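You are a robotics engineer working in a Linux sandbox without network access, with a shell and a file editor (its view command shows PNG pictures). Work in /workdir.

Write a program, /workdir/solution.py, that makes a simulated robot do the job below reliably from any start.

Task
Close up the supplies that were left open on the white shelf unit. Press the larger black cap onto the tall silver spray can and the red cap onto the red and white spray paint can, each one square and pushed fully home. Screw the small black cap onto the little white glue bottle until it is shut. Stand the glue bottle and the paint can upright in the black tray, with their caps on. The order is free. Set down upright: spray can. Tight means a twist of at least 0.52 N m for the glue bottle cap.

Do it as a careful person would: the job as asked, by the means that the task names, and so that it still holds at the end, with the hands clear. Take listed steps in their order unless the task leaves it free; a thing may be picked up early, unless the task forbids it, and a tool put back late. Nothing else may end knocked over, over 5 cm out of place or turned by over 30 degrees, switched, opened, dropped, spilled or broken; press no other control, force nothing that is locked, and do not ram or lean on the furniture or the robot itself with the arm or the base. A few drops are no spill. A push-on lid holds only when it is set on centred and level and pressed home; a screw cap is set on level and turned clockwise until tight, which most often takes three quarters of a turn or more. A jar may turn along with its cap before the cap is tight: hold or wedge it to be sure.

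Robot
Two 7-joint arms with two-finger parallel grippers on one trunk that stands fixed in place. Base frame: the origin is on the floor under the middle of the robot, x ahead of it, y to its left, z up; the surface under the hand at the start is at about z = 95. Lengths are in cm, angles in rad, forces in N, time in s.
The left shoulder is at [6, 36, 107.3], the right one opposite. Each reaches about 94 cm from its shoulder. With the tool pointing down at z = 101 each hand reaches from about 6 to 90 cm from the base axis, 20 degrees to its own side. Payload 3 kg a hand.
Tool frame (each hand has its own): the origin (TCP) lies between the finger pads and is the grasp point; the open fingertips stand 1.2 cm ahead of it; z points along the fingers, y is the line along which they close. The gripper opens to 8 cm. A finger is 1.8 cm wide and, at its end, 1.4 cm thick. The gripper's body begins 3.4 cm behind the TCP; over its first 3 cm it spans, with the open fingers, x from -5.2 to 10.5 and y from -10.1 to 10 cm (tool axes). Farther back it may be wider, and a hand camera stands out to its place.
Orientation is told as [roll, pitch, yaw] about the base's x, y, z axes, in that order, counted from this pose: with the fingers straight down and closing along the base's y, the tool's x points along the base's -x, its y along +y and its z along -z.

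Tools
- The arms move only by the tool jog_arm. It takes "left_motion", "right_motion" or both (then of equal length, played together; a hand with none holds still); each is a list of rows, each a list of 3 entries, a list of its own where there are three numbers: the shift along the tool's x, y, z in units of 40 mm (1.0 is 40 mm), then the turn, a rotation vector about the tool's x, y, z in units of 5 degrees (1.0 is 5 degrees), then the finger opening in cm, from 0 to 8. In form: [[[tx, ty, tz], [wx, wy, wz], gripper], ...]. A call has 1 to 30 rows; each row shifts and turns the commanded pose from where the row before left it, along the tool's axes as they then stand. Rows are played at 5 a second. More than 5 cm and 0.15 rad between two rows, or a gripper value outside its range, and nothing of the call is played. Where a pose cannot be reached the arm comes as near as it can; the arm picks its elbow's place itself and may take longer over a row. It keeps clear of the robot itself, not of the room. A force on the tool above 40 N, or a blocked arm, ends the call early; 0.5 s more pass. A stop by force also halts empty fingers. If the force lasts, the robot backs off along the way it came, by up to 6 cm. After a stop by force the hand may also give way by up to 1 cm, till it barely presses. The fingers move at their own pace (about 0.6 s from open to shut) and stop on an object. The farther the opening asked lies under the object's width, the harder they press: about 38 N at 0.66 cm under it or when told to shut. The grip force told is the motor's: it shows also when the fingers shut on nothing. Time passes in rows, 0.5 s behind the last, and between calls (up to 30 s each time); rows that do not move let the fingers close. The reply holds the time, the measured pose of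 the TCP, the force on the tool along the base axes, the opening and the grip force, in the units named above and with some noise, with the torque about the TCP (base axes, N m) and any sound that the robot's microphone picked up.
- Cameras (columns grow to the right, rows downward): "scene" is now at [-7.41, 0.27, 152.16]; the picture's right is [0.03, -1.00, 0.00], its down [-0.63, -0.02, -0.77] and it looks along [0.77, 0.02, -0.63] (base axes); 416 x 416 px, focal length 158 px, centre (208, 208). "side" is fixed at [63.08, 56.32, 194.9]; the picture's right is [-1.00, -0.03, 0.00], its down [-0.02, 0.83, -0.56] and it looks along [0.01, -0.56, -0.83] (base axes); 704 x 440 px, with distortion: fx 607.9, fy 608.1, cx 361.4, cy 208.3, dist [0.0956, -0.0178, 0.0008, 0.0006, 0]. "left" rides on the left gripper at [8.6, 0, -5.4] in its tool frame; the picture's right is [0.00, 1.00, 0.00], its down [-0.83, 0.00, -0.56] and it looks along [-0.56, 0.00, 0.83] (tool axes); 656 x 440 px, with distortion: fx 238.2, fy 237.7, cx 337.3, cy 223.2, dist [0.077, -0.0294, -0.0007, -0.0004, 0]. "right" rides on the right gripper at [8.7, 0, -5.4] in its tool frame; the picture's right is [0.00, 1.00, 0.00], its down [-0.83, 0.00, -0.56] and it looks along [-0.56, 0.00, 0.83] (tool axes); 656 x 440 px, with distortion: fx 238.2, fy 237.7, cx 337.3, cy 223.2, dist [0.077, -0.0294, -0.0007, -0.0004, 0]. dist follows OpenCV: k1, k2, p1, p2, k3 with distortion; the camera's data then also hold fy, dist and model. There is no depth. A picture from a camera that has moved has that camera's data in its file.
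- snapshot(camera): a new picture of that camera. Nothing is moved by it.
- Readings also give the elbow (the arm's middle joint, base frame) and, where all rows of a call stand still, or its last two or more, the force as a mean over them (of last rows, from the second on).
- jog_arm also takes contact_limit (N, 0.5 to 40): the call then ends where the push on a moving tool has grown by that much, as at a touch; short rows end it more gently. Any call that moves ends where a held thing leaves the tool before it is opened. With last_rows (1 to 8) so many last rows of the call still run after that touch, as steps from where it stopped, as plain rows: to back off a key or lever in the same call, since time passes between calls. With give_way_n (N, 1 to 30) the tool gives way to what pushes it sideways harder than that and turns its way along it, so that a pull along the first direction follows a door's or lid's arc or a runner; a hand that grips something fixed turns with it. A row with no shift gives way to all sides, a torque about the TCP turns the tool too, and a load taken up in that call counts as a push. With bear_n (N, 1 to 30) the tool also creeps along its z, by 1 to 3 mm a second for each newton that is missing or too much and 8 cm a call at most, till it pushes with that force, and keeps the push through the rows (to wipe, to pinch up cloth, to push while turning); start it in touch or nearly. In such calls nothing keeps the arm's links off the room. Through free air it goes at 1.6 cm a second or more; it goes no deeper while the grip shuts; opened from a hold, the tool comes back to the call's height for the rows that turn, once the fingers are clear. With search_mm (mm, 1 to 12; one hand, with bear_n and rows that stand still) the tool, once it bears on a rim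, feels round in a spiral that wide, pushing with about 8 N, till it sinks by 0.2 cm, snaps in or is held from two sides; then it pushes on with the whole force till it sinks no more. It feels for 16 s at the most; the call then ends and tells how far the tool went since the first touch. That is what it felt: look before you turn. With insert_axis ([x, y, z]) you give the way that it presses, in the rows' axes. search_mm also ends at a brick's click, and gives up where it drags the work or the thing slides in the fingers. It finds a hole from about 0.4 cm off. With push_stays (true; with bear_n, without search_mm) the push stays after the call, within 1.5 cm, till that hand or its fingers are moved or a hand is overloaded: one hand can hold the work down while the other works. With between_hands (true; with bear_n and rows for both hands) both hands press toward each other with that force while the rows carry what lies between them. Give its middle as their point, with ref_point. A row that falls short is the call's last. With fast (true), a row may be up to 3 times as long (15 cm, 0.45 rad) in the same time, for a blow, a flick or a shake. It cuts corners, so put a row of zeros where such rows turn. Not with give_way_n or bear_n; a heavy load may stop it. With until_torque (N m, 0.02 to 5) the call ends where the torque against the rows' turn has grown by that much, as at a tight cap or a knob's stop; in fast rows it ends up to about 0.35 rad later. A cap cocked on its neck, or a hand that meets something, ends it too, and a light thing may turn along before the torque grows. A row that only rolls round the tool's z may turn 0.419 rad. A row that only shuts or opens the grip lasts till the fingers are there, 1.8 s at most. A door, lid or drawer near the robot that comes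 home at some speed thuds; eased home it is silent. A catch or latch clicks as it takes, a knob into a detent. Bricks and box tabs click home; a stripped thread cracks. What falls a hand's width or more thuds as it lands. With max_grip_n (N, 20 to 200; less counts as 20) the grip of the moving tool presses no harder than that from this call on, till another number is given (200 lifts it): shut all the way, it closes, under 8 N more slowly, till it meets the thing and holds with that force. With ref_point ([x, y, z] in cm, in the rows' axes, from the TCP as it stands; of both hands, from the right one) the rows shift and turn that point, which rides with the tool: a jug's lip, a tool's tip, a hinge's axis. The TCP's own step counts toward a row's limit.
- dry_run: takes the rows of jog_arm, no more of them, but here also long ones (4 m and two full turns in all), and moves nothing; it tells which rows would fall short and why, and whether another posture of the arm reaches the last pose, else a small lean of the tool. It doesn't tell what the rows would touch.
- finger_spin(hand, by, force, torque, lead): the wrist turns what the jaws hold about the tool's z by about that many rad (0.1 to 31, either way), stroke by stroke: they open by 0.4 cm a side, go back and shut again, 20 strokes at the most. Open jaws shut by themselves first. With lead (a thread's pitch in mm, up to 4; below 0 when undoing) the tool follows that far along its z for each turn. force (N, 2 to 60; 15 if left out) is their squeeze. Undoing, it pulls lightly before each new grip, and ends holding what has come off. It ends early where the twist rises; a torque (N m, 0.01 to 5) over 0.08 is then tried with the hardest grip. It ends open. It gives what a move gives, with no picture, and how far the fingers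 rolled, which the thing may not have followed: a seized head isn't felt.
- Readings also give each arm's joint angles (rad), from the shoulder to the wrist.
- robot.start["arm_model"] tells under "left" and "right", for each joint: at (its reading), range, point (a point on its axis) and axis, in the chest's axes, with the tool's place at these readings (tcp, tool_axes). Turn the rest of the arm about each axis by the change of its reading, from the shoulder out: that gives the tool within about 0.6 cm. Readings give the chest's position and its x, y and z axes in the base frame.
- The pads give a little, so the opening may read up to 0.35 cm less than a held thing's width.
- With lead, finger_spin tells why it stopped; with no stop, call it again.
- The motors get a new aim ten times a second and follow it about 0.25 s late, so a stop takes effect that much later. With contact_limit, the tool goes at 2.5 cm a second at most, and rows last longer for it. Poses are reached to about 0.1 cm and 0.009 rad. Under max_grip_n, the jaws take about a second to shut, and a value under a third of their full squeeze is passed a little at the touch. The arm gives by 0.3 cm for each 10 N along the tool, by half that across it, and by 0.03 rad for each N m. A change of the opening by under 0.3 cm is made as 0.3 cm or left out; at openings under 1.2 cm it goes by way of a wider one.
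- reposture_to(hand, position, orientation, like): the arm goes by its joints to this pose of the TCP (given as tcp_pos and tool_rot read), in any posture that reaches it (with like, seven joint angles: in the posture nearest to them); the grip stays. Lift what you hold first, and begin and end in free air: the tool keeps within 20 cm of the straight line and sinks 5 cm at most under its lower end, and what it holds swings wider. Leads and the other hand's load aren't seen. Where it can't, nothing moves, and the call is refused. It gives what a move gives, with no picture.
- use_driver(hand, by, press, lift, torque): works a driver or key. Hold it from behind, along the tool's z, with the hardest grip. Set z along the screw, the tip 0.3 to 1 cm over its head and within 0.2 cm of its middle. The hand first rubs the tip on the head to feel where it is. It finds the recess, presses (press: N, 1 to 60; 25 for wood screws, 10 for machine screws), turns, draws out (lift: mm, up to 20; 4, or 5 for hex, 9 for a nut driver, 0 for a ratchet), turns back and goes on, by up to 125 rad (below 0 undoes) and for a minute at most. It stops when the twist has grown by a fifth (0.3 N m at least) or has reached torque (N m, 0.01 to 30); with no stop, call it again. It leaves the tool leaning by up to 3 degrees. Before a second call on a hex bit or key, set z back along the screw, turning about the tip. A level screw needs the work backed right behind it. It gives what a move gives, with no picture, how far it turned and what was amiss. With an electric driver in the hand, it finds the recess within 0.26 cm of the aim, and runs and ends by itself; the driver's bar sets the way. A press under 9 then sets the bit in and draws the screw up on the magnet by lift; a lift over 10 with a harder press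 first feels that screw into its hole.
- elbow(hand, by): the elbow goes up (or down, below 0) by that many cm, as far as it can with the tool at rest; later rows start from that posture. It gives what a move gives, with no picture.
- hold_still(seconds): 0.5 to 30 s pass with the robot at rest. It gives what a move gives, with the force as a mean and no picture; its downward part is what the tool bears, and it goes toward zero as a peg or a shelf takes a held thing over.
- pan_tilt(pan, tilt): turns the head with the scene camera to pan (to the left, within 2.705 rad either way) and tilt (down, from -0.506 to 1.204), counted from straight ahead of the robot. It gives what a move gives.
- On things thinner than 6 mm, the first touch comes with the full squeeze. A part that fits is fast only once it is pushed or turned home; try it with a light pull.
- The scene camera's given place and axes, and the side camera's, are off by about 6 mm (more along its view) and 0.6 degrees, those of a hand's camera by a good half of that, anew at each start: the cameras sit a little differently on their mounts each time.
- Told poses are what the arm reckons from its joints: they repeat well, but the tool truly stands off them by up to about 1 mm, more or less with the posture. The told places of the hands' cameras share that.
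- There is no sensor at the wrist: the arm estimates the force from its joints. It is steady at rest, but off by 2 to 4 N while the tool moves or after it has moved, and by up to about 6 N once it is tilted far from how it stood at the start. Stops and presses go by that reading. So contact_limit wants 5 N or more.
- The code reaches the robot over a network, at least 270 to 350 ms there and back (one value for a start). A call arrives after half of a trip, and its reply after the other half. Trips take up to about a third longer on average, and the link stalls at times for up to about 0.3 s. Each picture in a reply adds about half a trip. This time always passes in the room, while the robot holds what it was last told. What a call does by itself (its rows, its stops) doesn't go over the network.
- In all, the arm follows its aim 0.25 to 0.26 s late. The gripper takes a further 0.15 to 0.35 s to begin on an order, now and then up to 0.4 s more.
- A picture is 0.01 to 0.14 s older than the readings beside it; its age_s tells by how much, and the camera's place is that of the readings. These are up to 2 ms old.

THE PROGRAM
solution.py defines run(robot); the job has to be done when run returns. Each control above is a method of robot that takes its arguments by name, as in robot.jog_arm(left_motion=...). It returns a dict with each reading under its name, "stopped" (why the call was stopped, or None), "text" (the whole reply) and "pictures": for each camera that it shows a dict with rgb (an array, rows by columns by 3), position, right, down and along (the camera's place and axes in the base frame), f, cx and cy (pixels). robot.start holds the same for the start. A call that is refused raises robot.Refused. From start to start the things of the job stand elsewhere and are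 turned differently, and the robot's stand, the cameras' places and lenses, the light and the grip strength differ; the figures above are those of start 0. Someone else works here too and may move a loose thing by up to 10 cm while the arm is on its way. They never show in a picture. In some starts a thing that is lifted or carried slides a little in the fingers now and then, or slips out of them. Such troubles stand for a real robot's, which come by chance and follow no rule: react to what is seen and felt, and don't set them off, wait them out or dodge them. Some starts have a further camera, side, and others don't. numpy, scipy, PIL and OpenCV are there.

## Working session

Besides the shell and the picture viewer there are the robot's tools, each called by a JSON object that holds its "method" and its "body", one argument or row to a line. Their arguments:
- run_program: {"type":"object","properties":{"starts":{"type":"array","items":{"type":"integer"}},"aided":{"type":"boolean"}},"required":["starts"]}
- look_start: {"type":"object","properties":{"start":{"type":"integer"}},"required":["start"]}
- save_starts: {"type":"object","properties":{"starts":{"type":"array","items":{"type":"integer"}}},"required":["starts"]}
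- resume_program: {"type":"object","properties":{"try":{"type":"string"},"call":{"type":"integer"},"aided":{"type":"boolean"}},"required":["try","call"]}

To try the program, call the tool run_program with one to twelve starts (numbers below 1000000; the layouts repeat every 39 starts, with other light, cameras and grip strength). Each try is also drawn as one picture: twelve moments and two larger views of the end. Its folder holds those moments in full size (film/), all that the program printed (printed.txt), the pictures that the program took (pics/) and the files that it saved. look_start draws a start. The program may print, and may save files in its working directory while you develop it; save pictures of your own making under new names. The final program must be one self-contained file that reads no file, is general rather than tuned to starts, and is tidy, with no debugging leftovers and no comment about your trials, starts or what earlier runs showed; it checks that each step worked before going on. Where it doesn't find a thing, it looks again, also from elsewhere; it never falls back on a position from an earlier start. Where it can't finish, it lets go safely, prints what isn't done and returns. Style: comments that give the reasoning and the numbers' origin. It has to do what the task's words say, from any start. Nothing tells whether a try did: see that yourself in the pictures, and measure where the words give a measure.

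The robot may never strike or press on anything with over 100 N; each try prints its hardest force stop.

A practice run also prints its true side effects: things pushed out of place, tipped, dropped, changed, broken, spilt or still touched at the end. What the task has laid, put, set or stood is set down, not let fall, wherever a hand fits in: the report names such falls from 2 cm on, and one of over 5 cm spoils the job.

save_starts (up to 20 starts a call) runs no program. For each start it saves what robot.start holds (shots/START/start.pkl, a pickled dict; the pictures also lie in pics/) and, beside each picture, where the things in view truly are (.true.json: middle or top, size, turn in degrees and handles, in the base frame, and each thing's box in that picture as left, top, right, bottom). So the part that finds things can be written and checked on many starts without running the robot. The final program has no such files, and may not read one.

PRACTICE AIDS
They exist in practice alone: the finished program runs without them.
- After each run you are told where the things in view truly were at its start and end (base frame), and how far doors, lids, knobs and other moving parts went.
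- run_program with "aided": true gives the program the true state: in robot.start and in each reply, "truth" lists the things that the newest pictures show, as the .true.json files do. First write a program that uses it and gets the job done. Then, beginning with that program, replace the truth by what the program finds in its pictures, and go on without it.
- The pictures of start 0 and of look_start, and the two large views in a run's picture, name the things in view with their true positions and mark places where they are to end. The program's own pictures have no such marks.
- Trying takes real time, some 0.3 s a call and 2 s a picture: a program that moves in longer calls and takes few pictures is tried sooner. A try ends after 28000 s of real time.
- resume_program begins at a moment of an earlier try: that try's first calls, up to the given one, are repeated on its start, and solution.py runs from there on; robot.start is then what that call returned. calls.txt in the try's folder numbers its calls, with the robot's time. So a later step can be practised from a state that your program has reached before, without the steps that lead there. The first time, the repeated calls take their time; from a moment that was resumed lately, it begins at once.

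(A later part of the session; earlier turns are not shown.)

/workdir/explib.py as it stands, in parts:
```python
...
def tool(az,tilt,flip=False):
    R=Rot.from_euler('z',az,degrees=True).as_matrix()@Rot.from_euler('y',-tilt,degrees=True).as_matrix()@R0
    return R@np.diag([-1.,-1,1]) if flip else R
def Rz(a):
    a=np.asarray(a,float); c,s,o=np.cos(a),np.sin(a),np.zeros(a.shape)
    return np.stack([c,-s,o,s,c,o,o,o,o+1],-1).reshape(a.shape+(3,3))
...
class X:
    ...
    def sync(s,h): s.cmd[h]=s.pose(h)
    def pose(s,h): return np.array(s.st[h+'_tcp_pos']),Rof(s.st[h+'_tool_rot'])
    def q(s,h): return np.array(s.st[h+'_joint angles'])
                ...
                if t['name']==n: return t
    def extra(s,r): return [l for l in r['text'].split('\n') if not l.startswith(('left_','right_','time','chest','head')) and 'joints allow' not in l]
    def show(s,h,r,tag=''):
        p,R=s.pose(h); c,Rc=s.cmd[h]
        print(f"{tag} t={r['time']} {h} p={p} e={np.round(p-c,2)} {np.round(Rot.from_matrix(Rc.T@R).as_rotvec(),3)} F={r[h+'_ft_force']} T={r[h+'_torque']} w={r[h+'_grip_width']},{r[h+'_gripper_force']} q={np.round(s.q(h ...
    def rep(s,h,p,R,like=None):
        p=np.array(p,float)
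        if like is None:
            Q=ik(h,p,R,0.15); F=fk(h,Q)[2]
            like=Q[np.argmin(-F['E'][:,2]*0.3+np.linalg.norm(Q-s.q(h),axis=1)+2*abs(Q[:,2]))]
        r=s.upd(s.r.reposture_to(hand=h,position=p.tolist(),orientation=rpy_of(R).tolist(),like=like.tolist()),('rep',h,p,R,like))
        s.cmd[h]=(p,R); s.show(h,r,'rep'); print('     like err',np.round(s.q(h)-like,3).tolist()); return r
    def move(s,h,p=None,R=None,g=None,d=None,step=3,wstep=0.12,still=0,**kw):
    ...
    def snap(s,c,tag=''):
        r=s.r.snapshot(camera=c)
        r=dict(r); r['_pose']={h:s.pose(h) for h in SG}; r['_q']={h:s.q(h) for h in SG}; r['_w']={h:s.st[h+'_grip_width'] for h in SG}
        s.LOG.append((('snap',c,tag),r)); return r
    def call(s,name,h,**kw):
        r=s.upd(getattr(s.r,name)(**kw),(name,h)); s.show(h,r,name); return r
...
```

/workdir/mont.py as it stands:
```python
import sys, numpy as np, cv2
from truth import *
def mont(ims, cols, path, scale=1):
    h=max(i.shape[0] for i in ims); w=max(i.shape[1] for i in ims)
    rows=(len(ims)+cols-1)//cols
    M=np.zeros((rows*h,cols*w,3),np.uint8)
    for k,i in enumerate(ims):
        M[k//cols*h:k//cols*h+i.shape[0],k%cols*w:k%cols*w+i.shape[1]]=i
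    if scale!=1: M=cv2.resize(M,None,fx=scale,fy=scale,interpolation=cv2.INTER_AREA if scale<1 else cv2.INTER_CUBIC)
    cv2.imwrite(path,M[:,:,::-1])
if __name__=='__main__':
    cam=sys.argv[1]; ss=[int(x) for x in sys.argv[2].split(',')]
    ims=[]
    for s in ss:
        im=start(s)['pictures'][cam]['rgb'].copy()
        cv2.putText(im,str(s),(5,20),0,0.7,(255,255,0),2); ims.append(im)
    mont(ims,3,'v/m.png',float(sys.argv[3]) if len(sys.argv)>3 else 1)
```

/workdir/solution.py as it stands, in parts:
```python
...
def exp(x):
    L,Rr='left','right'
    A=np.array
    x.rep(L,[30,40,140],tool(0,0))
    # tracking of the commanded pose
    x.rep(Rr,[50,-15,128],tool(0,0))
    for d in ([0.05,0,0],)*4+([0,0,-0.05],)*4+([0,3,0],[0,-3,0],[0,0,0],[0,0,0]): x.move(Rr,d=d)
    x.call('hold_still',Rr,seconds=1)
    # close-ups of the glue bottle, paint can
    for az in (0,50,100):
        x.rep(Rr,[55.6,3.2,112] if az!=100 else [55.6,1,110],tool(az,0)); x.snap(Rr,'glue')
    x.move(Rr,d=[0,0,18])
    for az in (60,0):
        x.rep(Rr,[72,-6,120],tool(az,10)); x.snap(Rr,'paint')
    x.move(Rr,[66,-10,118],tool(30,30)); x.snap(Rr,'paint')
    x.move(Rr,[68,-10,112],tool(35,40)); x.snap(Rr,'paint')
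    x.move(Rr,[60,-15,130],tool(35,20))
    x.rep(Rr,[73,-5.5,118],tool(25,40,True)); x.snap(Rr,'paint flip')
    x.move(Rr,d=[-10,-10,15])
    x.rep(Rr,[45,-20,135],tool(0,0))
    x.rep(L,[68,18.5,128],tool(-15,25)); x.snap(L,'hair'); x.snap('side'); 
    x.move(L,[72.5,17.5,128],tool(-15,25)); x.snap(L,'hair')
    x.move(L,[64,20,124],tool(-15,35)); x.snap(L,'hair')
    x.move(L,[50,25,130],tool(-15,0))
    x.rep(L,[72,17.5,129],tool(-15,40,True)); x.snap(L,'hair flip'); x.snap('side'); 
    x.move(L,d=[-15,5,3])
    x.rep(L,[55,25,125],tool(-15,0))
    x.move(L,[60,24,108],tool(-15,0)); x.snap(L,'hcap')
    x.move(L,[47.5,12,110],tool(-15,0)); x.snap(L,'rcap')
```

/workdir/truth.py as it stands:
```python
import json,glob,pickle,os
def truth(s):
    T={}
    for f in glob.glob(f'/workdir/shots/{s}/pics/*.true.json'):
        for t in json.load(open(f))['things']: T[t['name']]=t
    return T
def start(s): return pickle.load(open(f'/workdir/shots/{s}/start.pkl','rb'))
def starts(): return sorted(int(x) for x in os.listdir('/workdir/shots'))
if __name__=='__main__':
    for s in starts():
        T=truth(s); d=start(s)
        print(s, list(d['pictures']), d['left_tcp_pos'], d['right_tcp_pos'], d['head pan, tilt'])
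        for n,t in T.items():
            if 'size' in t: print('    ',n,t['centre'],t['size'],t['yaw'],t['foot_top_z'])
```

View /workdir/v/m1.png

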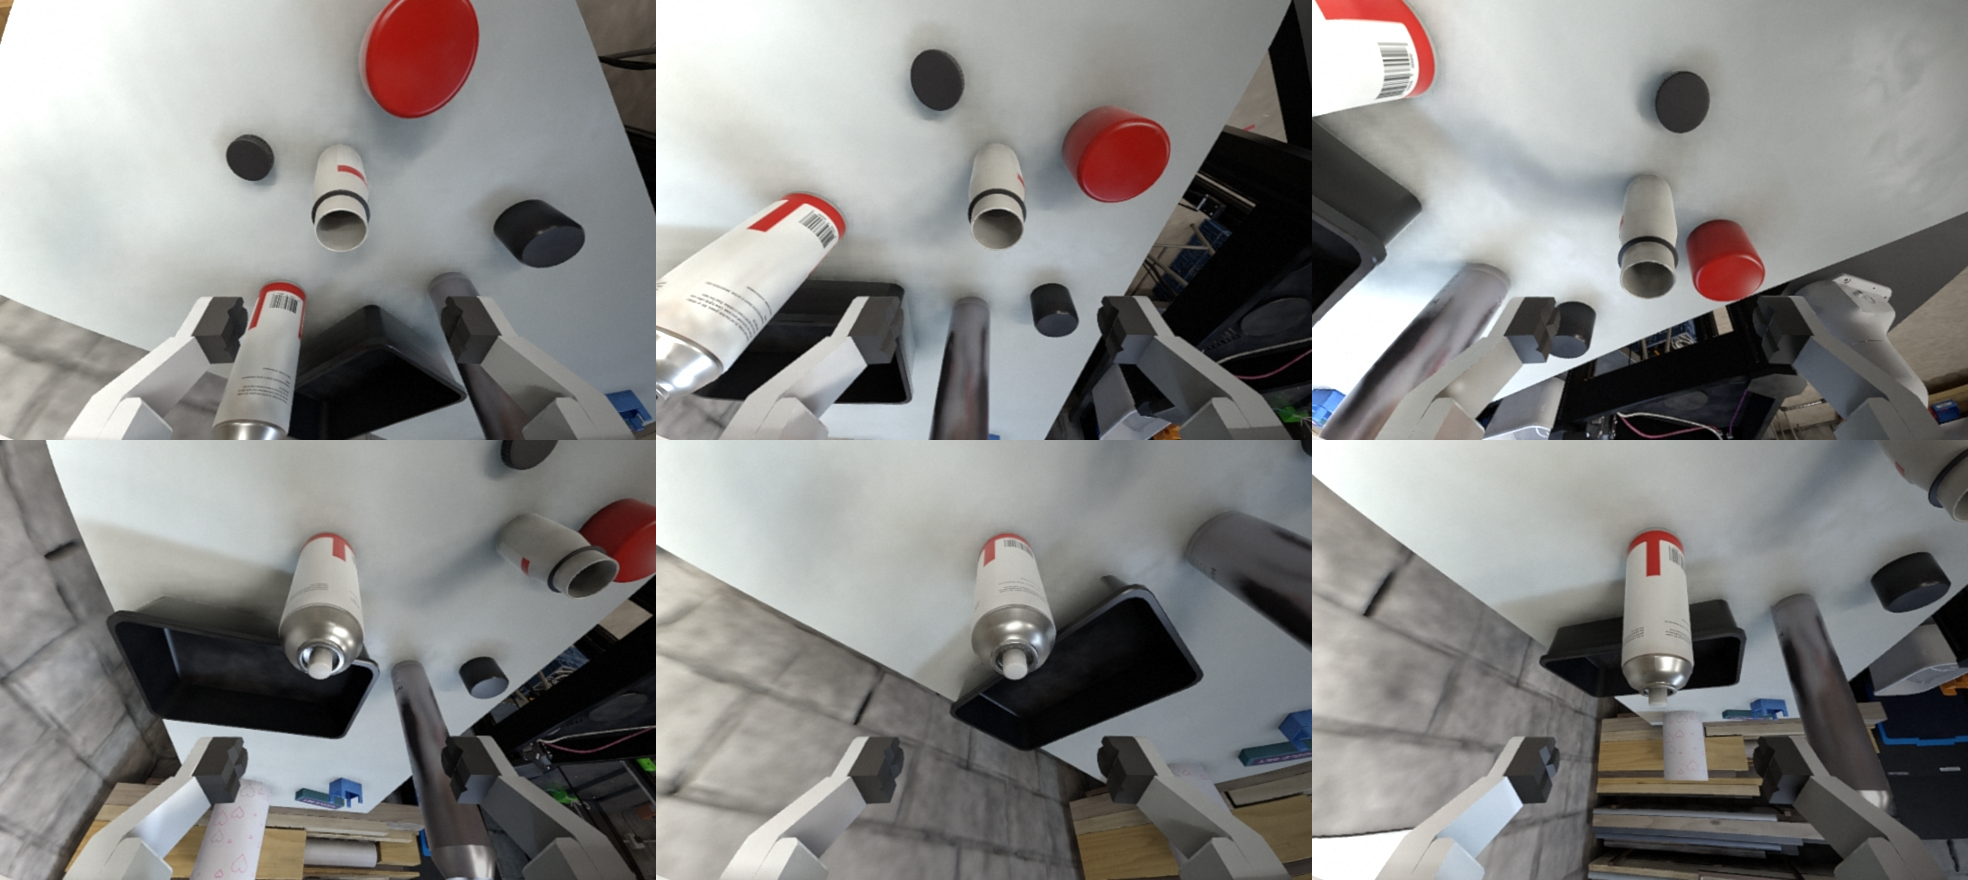

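View /workdir/v/m2.png

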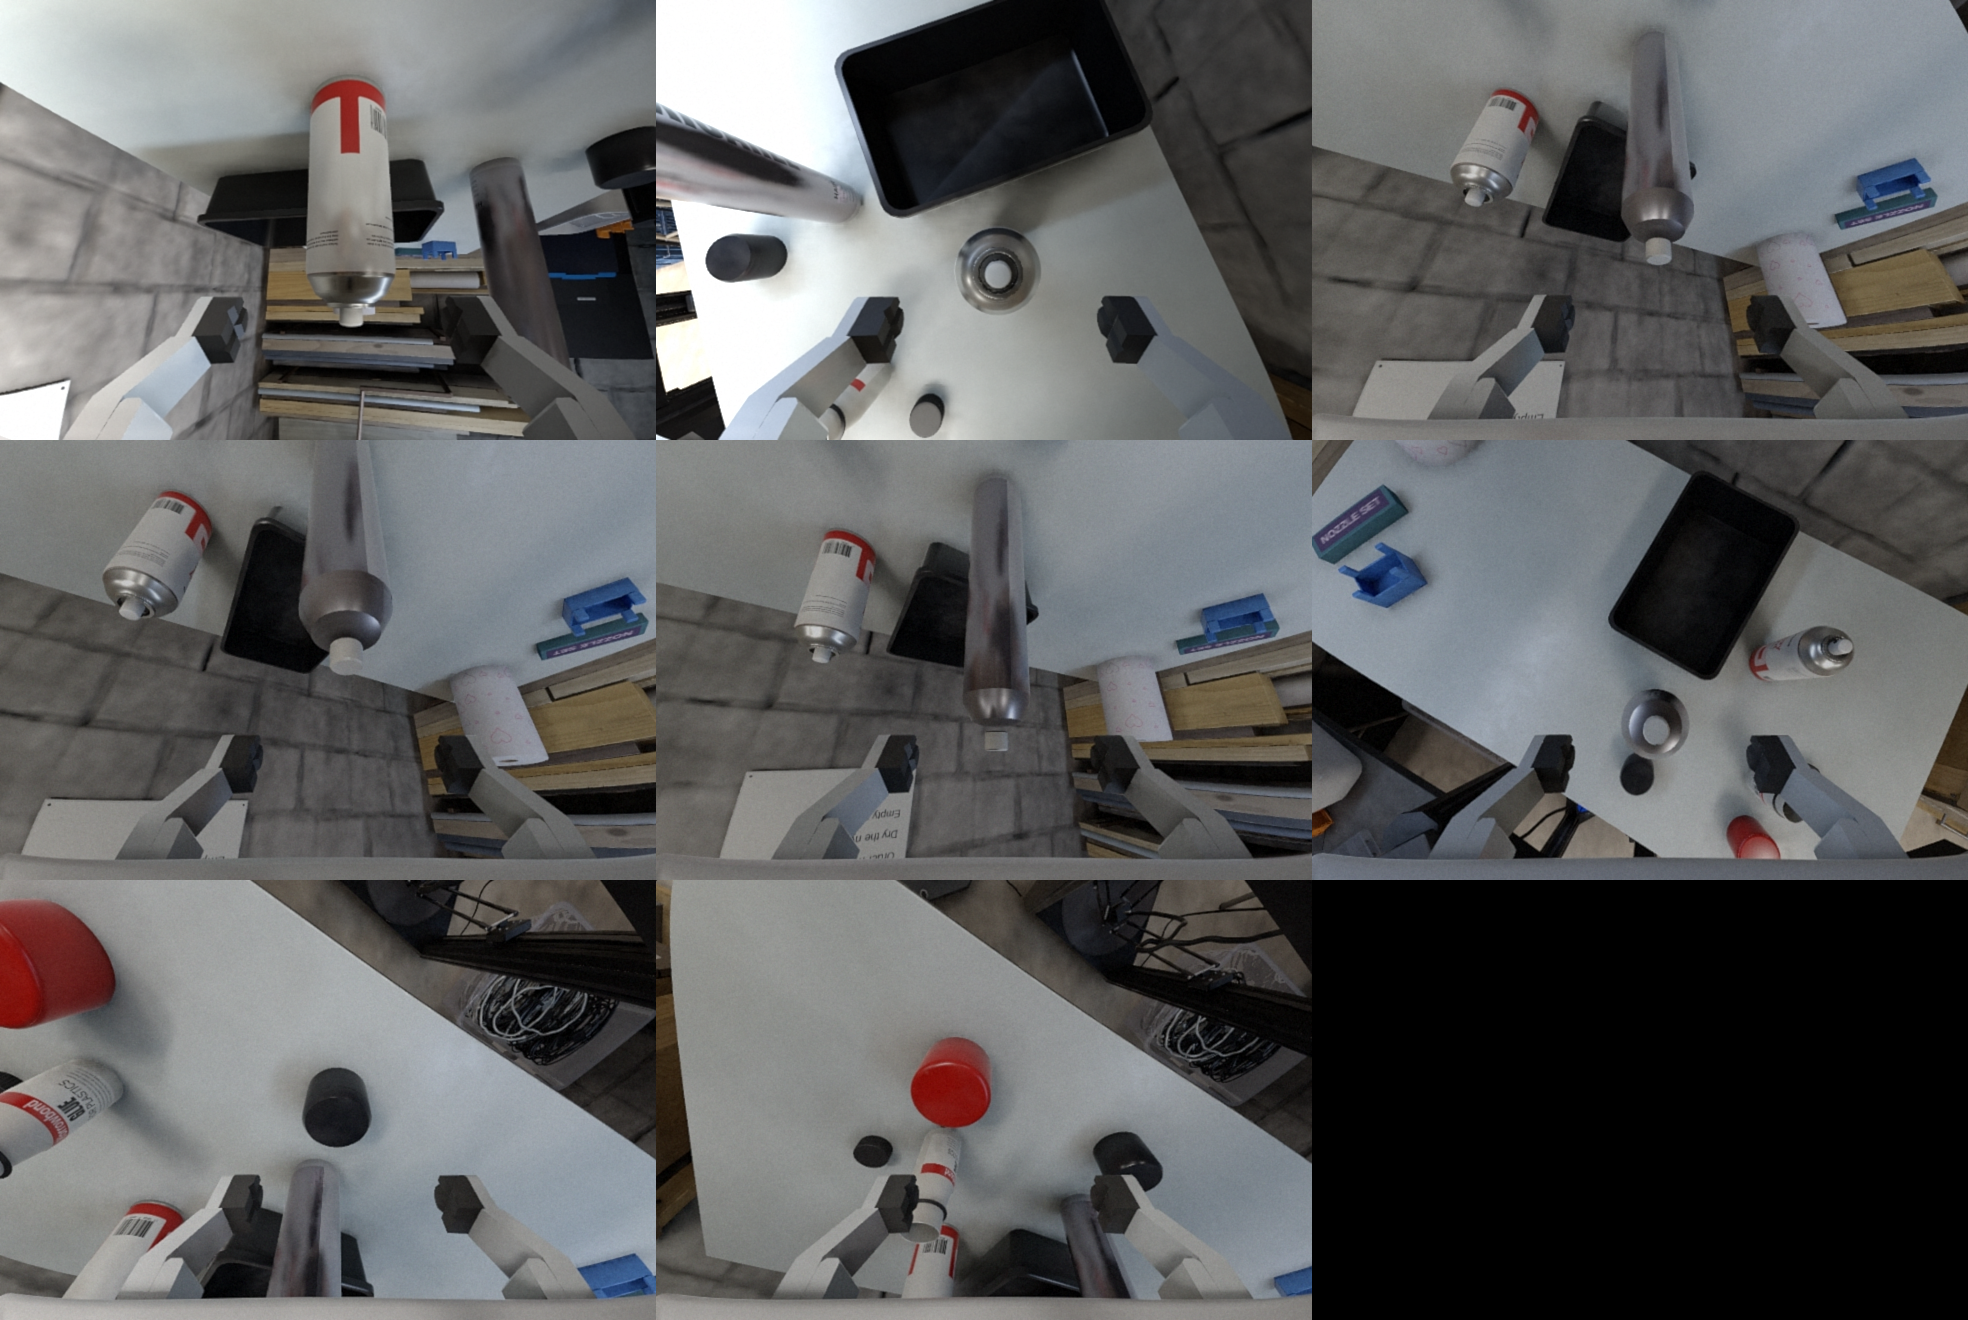

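```bash
cd /workdir; cat > e.py <<'E'
def brief(x,h,r):
    print('   z',r[h+'_tcp_pos'],'F',r.get(h+'_mean force',r[h+'_ft_force']),'T',r[h+'_torque'],'w',r[h+'_grip_width'],x.extra(r) or '',r['stopped'] or '')
def quiet(x,f,*a,**k):
    s=x.show; x.show=lambda *a:None
    try: r=f(*a,**k)
    finally: x.show=s
    brief(x,a[0],r); return r
def tr(x,*names):
    r=x.snap('side')
    for t in r['truth']:
        if t['name'] in names: print('   TRUE',t['name'],t['centre'],t.get('tilt'),t.get('yaw'),t.get('foot_top_z'),t.get('now',''))
def exp(x):
    L,Rr='left','right'
    A=np.array
    x.rep(Rr,[35,-40,135],tool(0,0))
    R=tool(-15,35,True)
    x.rep(L,[55,25,130],R)
    x.move(L,[62.4,22.8,105]); x.snap(L,'pre')
    x.move(L,[62.4,22.8,98.0],step=1); x.snap(L,'at')
    x.move(L,g=0,max_grip_n=30); x.snap(L,'shut')
    x.move(L,d=[-3,1,31],still=3); x.snap(L,'held')
    x.move(L,[72.5,17.5,127.5]); x.snap(L,'over'); tr(x,'hair spray cap','hair spray can')
    x.move(L,[72.5,17.5,123.8],step=1,still=3); x.snap(L,'over2')
    F0=None
    for k in range(22):
        r=quiet(x,x.move,L,d=[0,0,-0.15],still=2)
        if r[L+'_ft_force'][2]>28: break
    x.snap(L,'pressed'); tr(x,'hair spray cap','hair spray can','hair spray button')
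    x.move(L,d=[0,0,0.7]); x.move(L,g=8); x.move(L,d=[-3,1,5]); x.snap(L,'done'); tr(x,'hair spray cap','hair spray can')
    x.rep(L,[35,40,135],tool(0,0))
    # red cap
    R=tool(25,35,True)
    x.rep(Rr,[45,0,125],tool(25,0,True))
    R=tool(80,30,True)
    x.move(Rr,[47.5,7.9,106],R); x.snap(Rr,'pre')
    x.move(Rr,[47.5,7.9,98.8],step=1); x.snap(Rr,'at')
    x.move(Rr,g=0,max_grip_n=30); x.snap(Rr,'shut')
    x.move(Rr,d=[0,0,20],still=3); x.snap(Rr,'held')
    x.move(Rr,[74.4,-4.8,118],tool(25,30,True)); x.snap(Rr,'over'); tr(x,'lid','spray can')
    x.move(Rr,[74.4,-4.8,114.6],step=1,still=3); x.snap(Rr,'over2')
    for k in range(26):
        r=quiet(x,x.move,Rr,d=[0,0,-0.15],still=2)
        if r[Rr+'_ft_force'][2]>28: break
    x.snap(Rr,'pressed'); tr(x,'lid','spray can')
    for k in range(8): r=quiet(x,x.move,Rr,d=[0,0,0.25],still=3)
    tr(x,'lid','spray can')
    x.move(Rr,d=[0,0,-1.2],step=0.3,contact_limit=6); x.move(Rr,g=8); x.move(Rr,d=[-2,-1,8]); x.snap(Rr,'done')
    # glue cap
    R=tool(90,0)
    x.rep(Rr,[54.6,-4.8,125],R)
    x.move(Rr,[54.6,-4.8,103]); x.snap(Rr,'pre')
    x.move(Rr,[54.6,-4.8,96.5],step=1,g=5.5); x.snap(Rr,'at')
    x.move(Rr,g=0,max_grip_n=40); x.snap(Rr,'shut')
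    x.move(Rr,d=[0,0,13],still=3); x.snap(Rr,'held')
    x.move(Rr,[55.6,3.2,108.5]); x.snap(Rr,'over'); tr(x,'glue bottle cap','glue bottle')
    x.move(Rr,[55.6,3.2,107.2],step=1,still=3)
    for k in range(16):
        r=quiet(x,x.move,Rr,d=[0,0,-0.15],still=2)
        if r[Rr+'_ft_force'][2]>8: break
    x.snap(Rr,'set'); tr(x,'glue bottle cap','glue bottle')
E
cat explib.py e.py > solution.py
```

```text
(no output)
```

{"method": "run_program", "body": {
  "starts": [0],
  "aided": true
}}

```text
start 0: the program ran to its end; ended at 139 s after 92 calls; force stops 1, the hardest at 51 N; side effects: ledge bottle/cap is still touched; picture: runs/005_start0/film.png
truly, at the start (base frame, cm): hair spray can middle [72.5, 17.5, 108.1], turned 52.0 degrees; spray can middle [74.4, -4.8, 103.9], turned 125.0 degrees; glue bottle middle [55.6, 3.2, 100.3], turned 170.0 degrees; black tray middle [91.4, 3.7, 98.5], turned 45.0 degrees; hair spray button middle [72.5, 17.5, 122.5], slid to -0.0 (shut 0.0, open 0.4)
truly, at the end (base frame, cm): hair spray can middle [72.4, 17.5, 108.2], turned 51.0 degrees; spray can middle [74.4, -4.8, 103.9], turned 125.0 degrees; glue bottle middle [55.7, 3.2, 100.4], turned 170.0 degrees; black tray middle [91.4, 3.7, 98.5], turned 45.0 degrees; glue bottle cap middle [55.7, 3.2, 106.5], turned -45.0 degrees; lid middle [47.5, 7.9, 97.6], turned -45.0 degrees; hair spray cap middle [72.4, 17.5, 123.0], turned -47.0 degrees; hanging socket bar middle [52.7, 75.3, 124.5], turned -105.0 degrees; delta printer plug middle [49.9, 76.0, 115.9], turned -105.0 degrees
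truly, parts that move: hair spray button slides from 0 (shut) to 4 (open) mm: -0 at the start, -0 to -0 on the way, -0 at the end
,0.0 q=[2.56, -0.68, -1.73, 1.48, -0.87, 1.07, -2.72]  ['stops so far: 1, the hardest at 51 N']
rep t=117.5 right p=[ 54.58  -4.82 125.  ] e=[-0.02 -0.02  0.  ] [ 0.003 -0.    -0.001] F=[-0.3, -0.4, -0.5] T=[-0.01, 0.07, 0.15] w=8.0,0.1 q=[0.72, 0.07, -0.15, 1.53, 0.01, 1.55, -1.01]  ['stops so far: 1, the hardest at 51 N']
     like err [-0.007, -0.003, 0.009, 0.003, -0.004, -0.004, -0.001]
jog t=119.9 right p=[ 54.57  -4.84 102.95] e=[-0.03 -0.04 -0.05] [ 0.005 -0.    -0.004] F=[-0.4, 0.1, 0.8] T=[0.03, -0.16, -0.1] w=8.0,0.1 q=[0.69, 0.13, -0.12, 2.02, 0.02, 0.99, -1.02]  ['stops so far: 1, the hardest at 51 N']
jog t=122.5 right p=[54.65 -4.81 96.48] e=[ 0.05 -0.01 -0.02] [ 0.     0.002 -0.003] F=[0.9, -0.4, 0.5] T=[0.04, 0.02, -0.08] w=5.66,0.2 q=[0.68, 0.22, -0.11, 2.08, 0.03, 0.85, -1.02]  ['stops so far: 1, the hardest at 51 N']
jog t=124.9 right p=[54.65 -4.82 96.5 ] e=[ 0.05 -0.02  0.  ] [ 0.     0.002 -0.003] F=[0.9, -0.4, 0.3] T=[0.04, 0.02, -0.08] w=3.65,37.9 q=[0.68, 0.22, -0.11, 2.08, 0.03, 0.85, -1.02]  ['stops so far: 1, the hardest at 51 N']
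jog t=127.7 right p=[ 54.65  -4.79 109.5 ] e=[0.05 0.01 0.  ] [ 0.     0.002 -0.003] F=[0.2, 0.0, -0.4] T=[-0.03, 0.05, -0.11] w=3.65,37.1 q=[0.67, 0.08, -0.1, 1.92, 0.01, 1.16, -1.01]  ['stops so far: 1, the hardest at 51 N']
jog t=129.6 right p=[ 55.58   3.22 108.52] e=[-0.02  0.02  0.02] [ 0.     0.002 -0.003] F=[0.6, -1.8, -0.1] T=[0.18, 0.04, -0.18] w=3.65,37.6 q=[0.71, 0.25, -0.04, 1.7, 0.01, 1.19, -0.91]  ['stops so far: 1, the hardest at 51 N']
   TRUE glue bottle [55.6, 3.2, 100.3] 0 170.0 [95.0, 105.7] 
   TRUE glue bottle cap [55.6, 3.2, 107.8] 0 -45.0 [107.0, 108.6] 
jog t=132.2 right p=[ 55.54   3.17 107.22] e=[-0.06 -0.03  0.02] [ 0.     0.002 -0.003] F=[0.0, -0.7, -0.1] T=[0.05, -0.13, 0.13] w=3.65,37.6 q=[0.71, 0.25, -0.04, 1.73, 0.01, 1.16, -0.91]  ['stops so far: 1, the hardest at 51 N']
   z [55.54, 3.18, 107.19] F [-0.46, -1.07, 1.96] T [0.06, -0.13, 0.12] w 3.65 ['stops so far: 1, the hardest at 51 N'] 
   z [55.58, 3.19, 107.19] F [-0.49, -1.23, 5.55] T [0.0, -0.16, 0.14] w 3.65 ['stops so far: 1, the hardest at 51 N'] 
   z [55.63, 3.2, 107.2] F [-0.47, -1.16, 7.08] T [0.0, -0.23, 0.12] w 3.65 ['stops so far: 1, the hardest at 51 N'] 
   z [55.65, 3.21, 107.2] F [0.05, -1.72, 10.55] T [0.05, -0.25, 0.1] w 3.65 ['stops so far: 1, the hardest at 51 N'] 
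   TRUE glue bottle [55.7, 3.2, 100.4] 1 170.0 [95.0, 105.7] 
   TRUE glue bottle cap [55.7, 3.2, 106.5] 1 -45.0 [105.7, 107.3]
```

```bash
cd /workdir; sed -i "s/and 'joints allow' not in l\]/and 'joints allow' not in l and 'stops so far' not in l]/" explib.py; cut -c1-230 runs/005_start0/printed.txt | sed "s/\['stops so far.*//" | grep -v "like err" | head -75
```

```text
rep t=2.4 right p=[ 35.06 -39.91 134.97] e=[ 0.06  0.09 -0.03] [-0.002  0.     0.   ] F=[-0.3, 0.2, -0.4] T=[0.06, 0.04, 0.14] w=8.0,0.1 q=[-0.12, -0.7, -0.01, 1.98, -0.0, 1.86, -0.13]  
rep t=8.3 left p=[ 55.    24.95 130.03] e=[ 0.   -0.05  0.03] [ 0.005  0.    -0.002] F=[0.8, -0.5, 0.1] T=[0.16, 0.24, -0.1] w=8.0,0.0 q=[0.25, -0.5, -0.03, 2.21, 0.01, 0.83, -3.18]  
jog t=10.9 left p=[ 62.45  22.85 104.99] e=[ 0.05  0.05 -0.01] [ 0.003  0.    -0.002] F=[0.1, 0.0, 2.2] T=[-0.03, 0.34, -0.27] w=8.0,0.1 q=[0.32, -0.05, -0.08, 2.44, 0.06, 0.14, -3.22]  
jog t=13.6 left p=[62.39 22.88 98.01] e=[-0.01  0.08  0.01] [ 0.004  0.    -0.003] F=[-0.6, 0.2, 0.9] T=[0.06, 0.35, -0.03] w=8.0,0.0 q=[0.27, 0.1, 0.0, 2.47, 0.28, -0.04, -3.41]  
jog t=16.4 left p=[62.39 22.87 98.01] e=[-0.01  0.07  0.01] [ 0.003  0.    -0.002] F=[-0.5, 0.2, 0.8] T=[0.06, 0.36, -0.04] w=4.86,27.0 q=[0.27, 0.1, 0.0, 2.47, 0.28, -0.04, -3.41]  
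jog t=20.4 left p=[ 59.43  23.81 128.99] e=[ 0.03  0.01 -0.01] [ 0.003  0.    -0.002] F=[-0.4, -0.8, 0.4] T=[-0.02, 0.24, -0.25] w=4.86,25.9 q=[0.25, -0.36, -0.02, 2.12, 0.02, 0.78, -3.18]  
jog t=22.8 left p=[ 72.53  17.51 127.54] e=[0.03 0.01 0.04] [ 0.003 -0.002 -0.001] F=[0.4, -0.9, -0.3] T=[0.18, 0.26, -0.18] w=5.41,38.6 q=[0.27, 0.08, 0.0, 1.67, -0.01, 0.78, -3.12]  
   TRUE hair spray can [72.5, 17.5, 108.1] 0 52.0 [95.0, 121.3] 
   TRUE hair spray cap [72.6, 17.6, 126.7] 0 -46.0 [124.5, 128.9] 
jog t=25.8 left p=[ 72.54  17.5  123.91] e=[0.04 0.   0.11] [ 0.005 -0.002 -0.001] F=[-0.3, -1.1, 3.7] T=[0.13, 0.12, -0.15] w=5.7,37.9 q=[0.27, 0.08, 0.01, 1.76, -0.02, 0.69, -3.12]  
   z [72.51, 17.5, 123.91] F [0.3, -1.22, 6.13] T [0.15, 0.22, -0.09] w 5.7  
   z [72.53, 17.49, 123.9] F [-1.05, -1.08, 7.45] T [0.15, 0.23, -0.11] w 5.7  
   z [72.47, 17.48, 123.89] F [0.77, -1.29, 10.23] T [0.13, 0.19, -0.06] w 5.7  
   z [72.48, 17.48, 123.88] F [-0.51, -1.25, 11.44] T [0.13, 0.24, -0.08] w 5.7  
   z [72.48, 17.48, 123.87] F [-0.24, -1.25, 14.31] T [0.12, 0.2, -0.07] w 5.7  
   z [72.49, 17.46, 123.79] F [0.26, -1.79, 15.02] T [0.12, 0.19, -0.08] w 5.7 ['heard: snap'] 
   z [72.45, 17.5, 123.8] F [1.19, -2.09, 17.48] T [0.15, 0.37, -0.21] w 5.7  
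   z [72.46, 17.48, 123.79] F [2.03, -2.45, 18.9] T [0.09, 0.43, -0.31] w 5.7  
   z [72.44, 17.5, 123.8] F [1.98, -2.66, 21.85] T [0.27, 0.45, -0.24] w 5.7  
   z [72.4, 17.49, 123.81] F [2.33, -2.43, 23.53] T [0.32, 0.43, -0.25] w 5.7  
   z [72.35, 17.51, 123.81] F [2.71, -2.99, 27.05] T [0.35, 0.4, -0.22] w 5.7  
   z [72.34, 17.5, 123.8] F [2.99, -2.65, 28.33] T [0.32, 0.39, -0.25] w 5.7  
   z [72.31, 17.5, 123.8] F [3.35, -2.39, 31.19] T [0.4, 0.42, -0.22] w 5.7  
   TRUE hair spray can [72.4, 17.5, 108.2] 0 51.0 [95.0, 121.3] 
   TRUE hair spray cap [72.3, 17.5, 123.0] 0 -47.0 [120.8, 125.2] 
   TRUE hair spray button [72.3, 17.5, 122.5] None None None -0.0
jog t=46.5 left p=[ 72.37  17.53 123.79] e=[-0.13  0.03  1.24] [ 0.005  0.019 -0.   ] F=[2.3, -3.5, 20.9] T=[0.26, 0.22, -0.02] w=5.66,37.9 q=[0.26, 0.07, 0.01, 1.78, -0.02, 0.65, -3.12]  
jog t=48.3 left p=[ 72.39  17.49 123.78] e=[-0.11 -0.01  1.23] [0.008 0.017 0.001] F=[0.4, -1.5, 0.9] T=[0.15, 0.39, -0.12] w=7.97,0.0 q=[0.26, 0.07, 0.01, 1.78, -0.02, 0.66, -3.11]  
jog t=49.6 left p=[ 69.51  18.55 127.57] e=[0.01 0.05 0.02] [ 0.003  0.001 -0.001] F=[0.4, -1.8, 2.3] T=[0.13, 0.35, -0.15] w=7.97,0.1 q=[0.26, -0.02, 0.01, 1.8, -0.01, 0.75, -3.13]  
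   TRUE hair spray can [72.4, 17.5, 108.2] 0 51.0 [95.0, 121.3] 
   TRUE hair spray cap [72.4, 17.5, 123.0] 0 -47.0 [120.8, 125.2] 
rep t=55.5 left p=[ 34.99  39.96 134.96] e=[-0.01 -0.04 -0.04] [-0.002  0.    -0.002] F=[-0.2, -1.1, 0.2] T=[0.27, -0.02, -0.06] w=7.97,0.0 q=[-0.16, -0.7, 0.01, 1.98, 0.0, 1.86, -0.14]  
rep t=60.9 right p=[ 4.5010e+01 -2.0000e-02  1.2499e+02] e=[ 0.01 -0.02 -0.01] [ 0.    -0.003  0.002] F=[0.1, -0.1, 0.3] T=[0.02, -0.04, 0.0] w=8.0,0.1 q=[0.67, -0.08, 0.07, 1.71, 0.01, 1.52, -2.84]  
jog t=66.0 right p=[ 47.47   7.88 106.02] e=[-0.03 -0.02  0.02] [0.003 0.    0.002] F=[0.2, -0.7, 1.2] T=[-0.13, 0.05, 0.19] w=8.0,0.1 q=[2.44, -0.9, -1.52, 2.16, -0.95, 0.73, -3.17]  
jog t=68.6 right p=[ 47.66   7.96 102.73] e=[0.16 0.06 3.93] [-0.077 -0.013 -0.043] F=[-0.2, 0.0, 4.9] T=[-0.35, -0.08, 0.06] w=8.0,0.0 q=[2.48, -0.84, -1.61, 2.2, -1.07, 0.63, -3.11] stopped in row 7 (right hand): the force on th
jog t=72.2 right p=[ 47.46   7.98 102.82] e=[-0.2   0.02  0.09] [0.01  0.005 0.005] F=[-0.3, -0.9, 3.4] T=[-0.16, -0.24, 0.16] w=0.0,0.1 q=[2.47, -0.85, -1.61, 2.2, -1.07, 0.63, -3.11]  
jog t=75.5 right p=[ 47.74   7.89 122.73] e=[ 0.08 -0.07  0.  ] [0.013 0.006 0.008] F=[0.7, -1.7, 0.4] T=[0.06, 0.07, 0.27] w=0.0,0.1 q=[2.39, -0.82, -1.24, 1.93, -0.78, 1.03, -3.26]  
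jog t=79.0 right p=[ 74.45  -4.76 117.44] e=[ 0.05  0.04 -0.56] [ 0.008 -0.014  0.003] F=[-0.6, -1.7, 1.6] T=[0.08, 0.07, 0.18] w=0.0,0.1 q=[2.65, -0.74, -1.84, 1.47, -0.91, 0.99, -2.7]  
   TRUE spray can [74.4, -4.8, 103.9] 0 125.0 [95.0, 112.9] 
   TRUE lid [47.5, 7.9, 97.6] 0 -45.0 [95.0, 100.1] 
jog t=82.1 right p=[ 74.39  -4.75 114.34] e=[-0.01  0.05 -0.26] [ 0.01  -0.009  0.002] F=[0.9, 0.2, 7.8] T=[-0.11, 0.03, 0.11] w=0.0,0.1 q=[2.63, -0.75, -1.86, 1.53, -0.95, 0.93, -2.67]  
   z [74.39, -4.74, 114.34] F [1.17, -1.01, 9.92] T [-0.12, 0.03, 0.1] w 0.0 
   z [74.38, -4.74, 114.34] F [1.55, -1.32, 13.34] T [-0.13, 0.02, 0.12] w 0.0 
   z [74.37, -4.74, 114.34] F [1.75, -1.34, 15.19] T [-0.14, 0.02, 0.13] w 0.0 
   z [74.37, -4.74, 114.34] F [2.11, -1.52, 18.54] T [-0.15, 0.01, 0.11] w 0.0 
   z [74.37, -4.74, 114.34] F [2.32, -1.53, 20.28] T [-0.16, 0.02, 0.12] w 0.0 
   z [74.37, -4.74, 114.34] F [2.56, -1.81, 23.43] T [-0.18, 0.01, 0.11] w 0.0 
   z [74.37, -4.74, 114.34] F [2.59, -1.95, 25.13] T [-0.19, 0.02, 0.11] w 0.0 
   z [74.37, -4.74, 114.33] F [2.82, -2.26, 28.51] T [-0.18, 0.01, 0.07] w 0.0 
   TRUE spray can [74.4, -4.8, 103.9] 0 125.0 [95.0, 112.8] 
   TRUE lid [47.5, 7.9, 97.6] 0 -45.0 [95.0, 100.1] 
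   z [74.37, -4.74, 114.34] F [2.68, -1.86, 25.05] T [-0.18, 0.02, 0.11] w 0.0 
   z [74.36, -4.74, 114.34] F [2.25, -1.41, 20.1] T [-0.16, 0.02, 0.1] w 0.0 
   z [74.34, -4.74, 114.34] F [2.29, 0.62, 16.21] T [-0.1, 0.07, 0.11] w 0.0 
   z [74.31, -4.73, 114.35] F [1.75, 0.77, 11.09] T [-0.05, 0.06, 0.12] w 0.0 
   z [74.38, -4.74, 114.34] F [1.19, 0.16, 7.09] T [-0.04, -0.1, 0.09] w 0.0 
   z [74.35, -4.83, 114.37] F [0.31, -0.45, 1.66] T [0.0, -0.03, 0.0] w 0.0 
   z [74.35, -4.82, 114.56] F [0.71, -1.05, 1.31] T [0.04, -0.05, 0.07] w 0.0 
   z [74.38, -4.82, 114.83] F [-0.51, -0.98, 0.28] T [0.02, -0.05, 0.04] w 0.0 
   TRUE spray can [74.4, -4.8, 103.9] 0 125.0 [95.0, 112.9] 
   TRUE lid [47.5, 7.9, 97.6] 0 -45.0 [95.0, 100.1] 
jog t=109.6 right p=[ 74.34  -4.82 114.35] e=[-0.06 -0.02  0.15] [ 0.01  -0.011  0.003] F=[-0.1, -1.2, 2.4] T=[-0.1, 0.05, 0.2] w=0.0,0.1 q=[2.63, -0.76, -1.85, 1.53, -0.96, 0.94, -2.66] stopped in row 5 (right hand): the force on
jog t=111.6 right p=[ 74.33  -4.82 114.35] e=[-0.01  0.    0.  ] [0. 0. 0.] F=[-0.6, -1.2, 1.2] T=[-0.12, 0.0, 0.1] w=8.0,0.0 q=[2.63, -0.76, -1.85, 1.53, -0.96, 0.94, -2.66]  
jog t=113.0 right p=[ 72.37  -5.9  122.37] e=[ 0.03 -0.08  0.02] [-0.001  0.001  0.002] F=[0.3, -1.3, 1.7] T=[-0.08, -0.07, 0.02] w=8.0,0.0 q=[2.56, -0.68, -1.73, 1.48, -0.87, 1.07, -2.72]  
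rep t=117.5 right p=[ 54.58  -4.82 125.  ] e=[-0.02 -0.02  0.  ] [ 0.003 -0.    -0.001] F=[-0.3, -0.4, -0.5] T=[-0.01, 0.07, 0.15] w=8.0,0.1 q=[0.72, 0.07, -0.15, 1.53, 0.01, 1.55, -1.01]  
jog t=119.9 right p=[ 54.57  -4.84 102.95] e=[-0.03 -0.04 -0.05] [ 0.005 -0.    -0.004] F=[-0.4, 0.1, 0.8] T=[0.03, -0.16, -0.1] w=8.0,0.1 q=[0.69, 0.13, -0.12, 2.02, 0.02, 0.99, -1.02]  
jog t=122.5 right p=[54.65 -4.81 96.48] e=[ 0.05 -0.01 -0.02] [ 0.     0.002 -0.003] F=[0.9, -0.4, 0.5] T=[0.04, 0.02, -0.08] w=5.66,0.2 q=[0.68, 0.22, -0.11, 2.08, 0.03, 0.85, -1.02]  
jog t=124.9 right p=[54.65 -4.82 96.5 ] e=[ 0.05 -0.02  0.  ] [ 0.     0.002 -0.003] F=[0.9, -0.4, 0.3] T=[0.04, 0.02, -0.08] w=3.65,37.9 q=[0.68, 0.22, -0.11, 2.08, 0.03, 0.85, -1.02]  
jog t=127.7 right p=[ 54.65  -4.79 109.5 ] e=[0.05 0.01 0.  ] [ 0.     0.002 -0.003] F=[0.2, 0.0, -0.4] T=[-0.03, 0.05, -0.11] w=3.65,37.1 q=[0.67, 0.08, -0.1, 1.92, 0.01, 1.16, -1.01]  
jog t=129.6 right p=[ 55.58   3.22 108.52] e=[-0.02  0.02  0.02] [ 0.     0.002 -0.003] F=[0.6, -1.8, -0.1] T=[0.18, 0.04, -0.18] w=3.65,37.6 q=[0.71, 0.25, -0.04, 1.7, 0.01, 1.19, -0.91]  
   TRUE glue bottle [55.6, 3.2, 100.3] 0 170.0 [95.0, 105.7] 
   TRUE glue bottle cap [55.6, 3.2, 107.8] 0 -45.0 [107.0, 108.6] 
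jog t=132.2 right p=[ 55.54   3.17 107.22] e=[-0.06 -0.03  0.02] [ 0.     0.002 -0.003] F=[0.0, -0.7, -0.1] T=[0.05, -0.13, 0.13] w=3.65,37.6 q=[0.71, 0.25, -0.04, 1.73, 0.01, 1.16, -0.91]  
   z [55.54, 3.18, 107.19] F [-0.46, -1.07, 1.96] T [0.06, -0.13, 0.12] w 3.65 
   z [55.58, 3.19, 107.19] F [-0.49, -1.23, 5.55] T [0.0, -0.16, 0.14] w 3.65 
```

```bash
cd /workdir; cat > snaps.py <<'E'
import pickle,sys,cv2,numpy as np
from mont import mont
def snaps(run):
    L=pickle.load(open(f'runs/{run}/log.pkl','rb'))
    return [(t,r) for t,r in L if t[0]=='snap']
if __name__=='__main__':
    S=[(t,r) for t,r in snaps(sys.argv[1]) if t[1]!='side' or len(sys.argv)>4]
    print([(i,t[1:]) for i,(t,_) in enumerate(S)])
    idx=eval(sys.argv[2]); crop=eval(sys.argv[3]) if len(sys.argv)>3 else None
    ims=[]
    for i in idx:
        t,r=S[i]; im=r['pictures'][t[1]]['rgb']
        if crop: im=cv2.resize(im[crop[1]:crop[3],crop[0]:crop[2]],None,fx=crop[4],fy=crop[4],interpolation=cv2.INTER_CUBIC)
        im=(255*(im/255.)**0.7).astype(np.uint8); cv2.putText(im,f'{i} {t[2]}',(5,20),0,0.7,(255,255,0),2); ims.append(im)
    mont(ims,min(len(ims),max(1,1750//ims[0].shape[1])),'v/m.png')
E
python3 snaps.py 005_start0 "range(8)" "(190,150,480,440,1.5)"
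```

```text
[(0, ('left', 'pre')), (1, ('left', 'at')), (2, ('left', 'shut')), (3, ('left', 'held')), (4, ('left', 'over')), (5, ('left', 'over2')), (6, ('left', 'pressed')), (7, ('left', 'done')), (8, ('right', 'pre')), (9, ('right', 'at')), (10, ('right', 'shut')), (11, ('right', 'held')), (12, ('right', 'over')), (13, ('right', 'over2')), (14, ('right', 'pressed')), (15, ('right', 'done')), (16, ('right', 'pre')), (17, ('right', 'at')), (18, ('right', 'shut')), (19, ('right', 'held')), (20, ('right', 'over')), (21, ('right', 'set'))]
```

View /workdir/v/m.png

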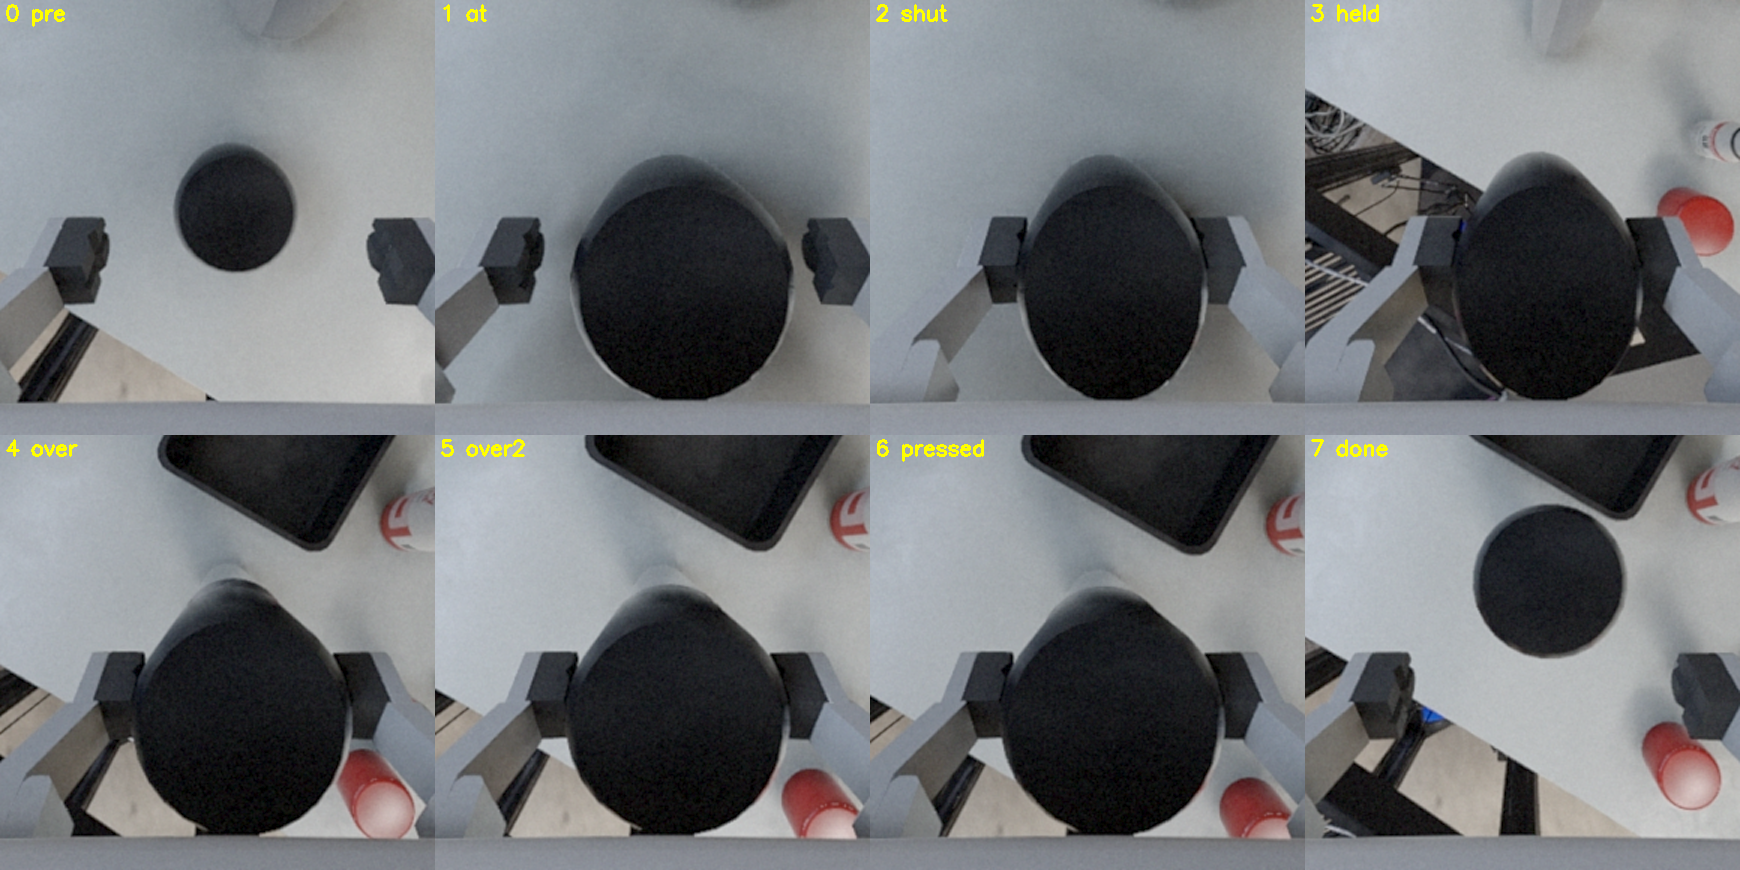

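```bash
cd /workdir; python3 - <<'E'
s=open('e.py').read(); open('ehelp.py','w').write(s[:s.index('def exp(x)')].replace("t.get('now','')","t.get('now',''),{k:v for k,v in t.items() if k not in ('name','centre','tilt','yaw','foot_top_z','size','box','now','handles','axis','moves','shut_open')} or ''"))
E
tail -5 runs/005_start0/calls.txt
cat > e.py <<'E'
def exp(x):
    L,Rr='left','right'
    x.g[Rr]=0
    x.snap(Rr,'a')
    for k in range(14):
        p,R=x.cmd[Rr]
        r=quiet(x,x.move,Rr,None,R@Rz(0.2),still=2,bear_n=8)
        if k%3==0: tr(x,'glue bottle cap','glue bottle')
    x.snap(Rr,'b')
    r=x.call('finger_spin',Rr,hand=Rr,by=3.0,force=15,lead=3,torque=0.7); x.sync(Rr)
    tr(x,'glue bottle cap','glue bottle'); x.snap(Rr,'c')
    r=x.call('finger_spin',Rr,hand=Rr,by=3.0,force=15,lead=3,torque=0.7); x.sync(Rr)
    tr(x,'glue bottle cap','glue bottle'); x.snap(Rr,'d')
E
cat explib.py ehelp.py e.py > solution.py
```

```text
88 135.1 s jog_arm
89 136.4 s jog_arm
90 137.8 s jog_arm
91 138.1 s snapshot
92 138.6 s snapshot
```

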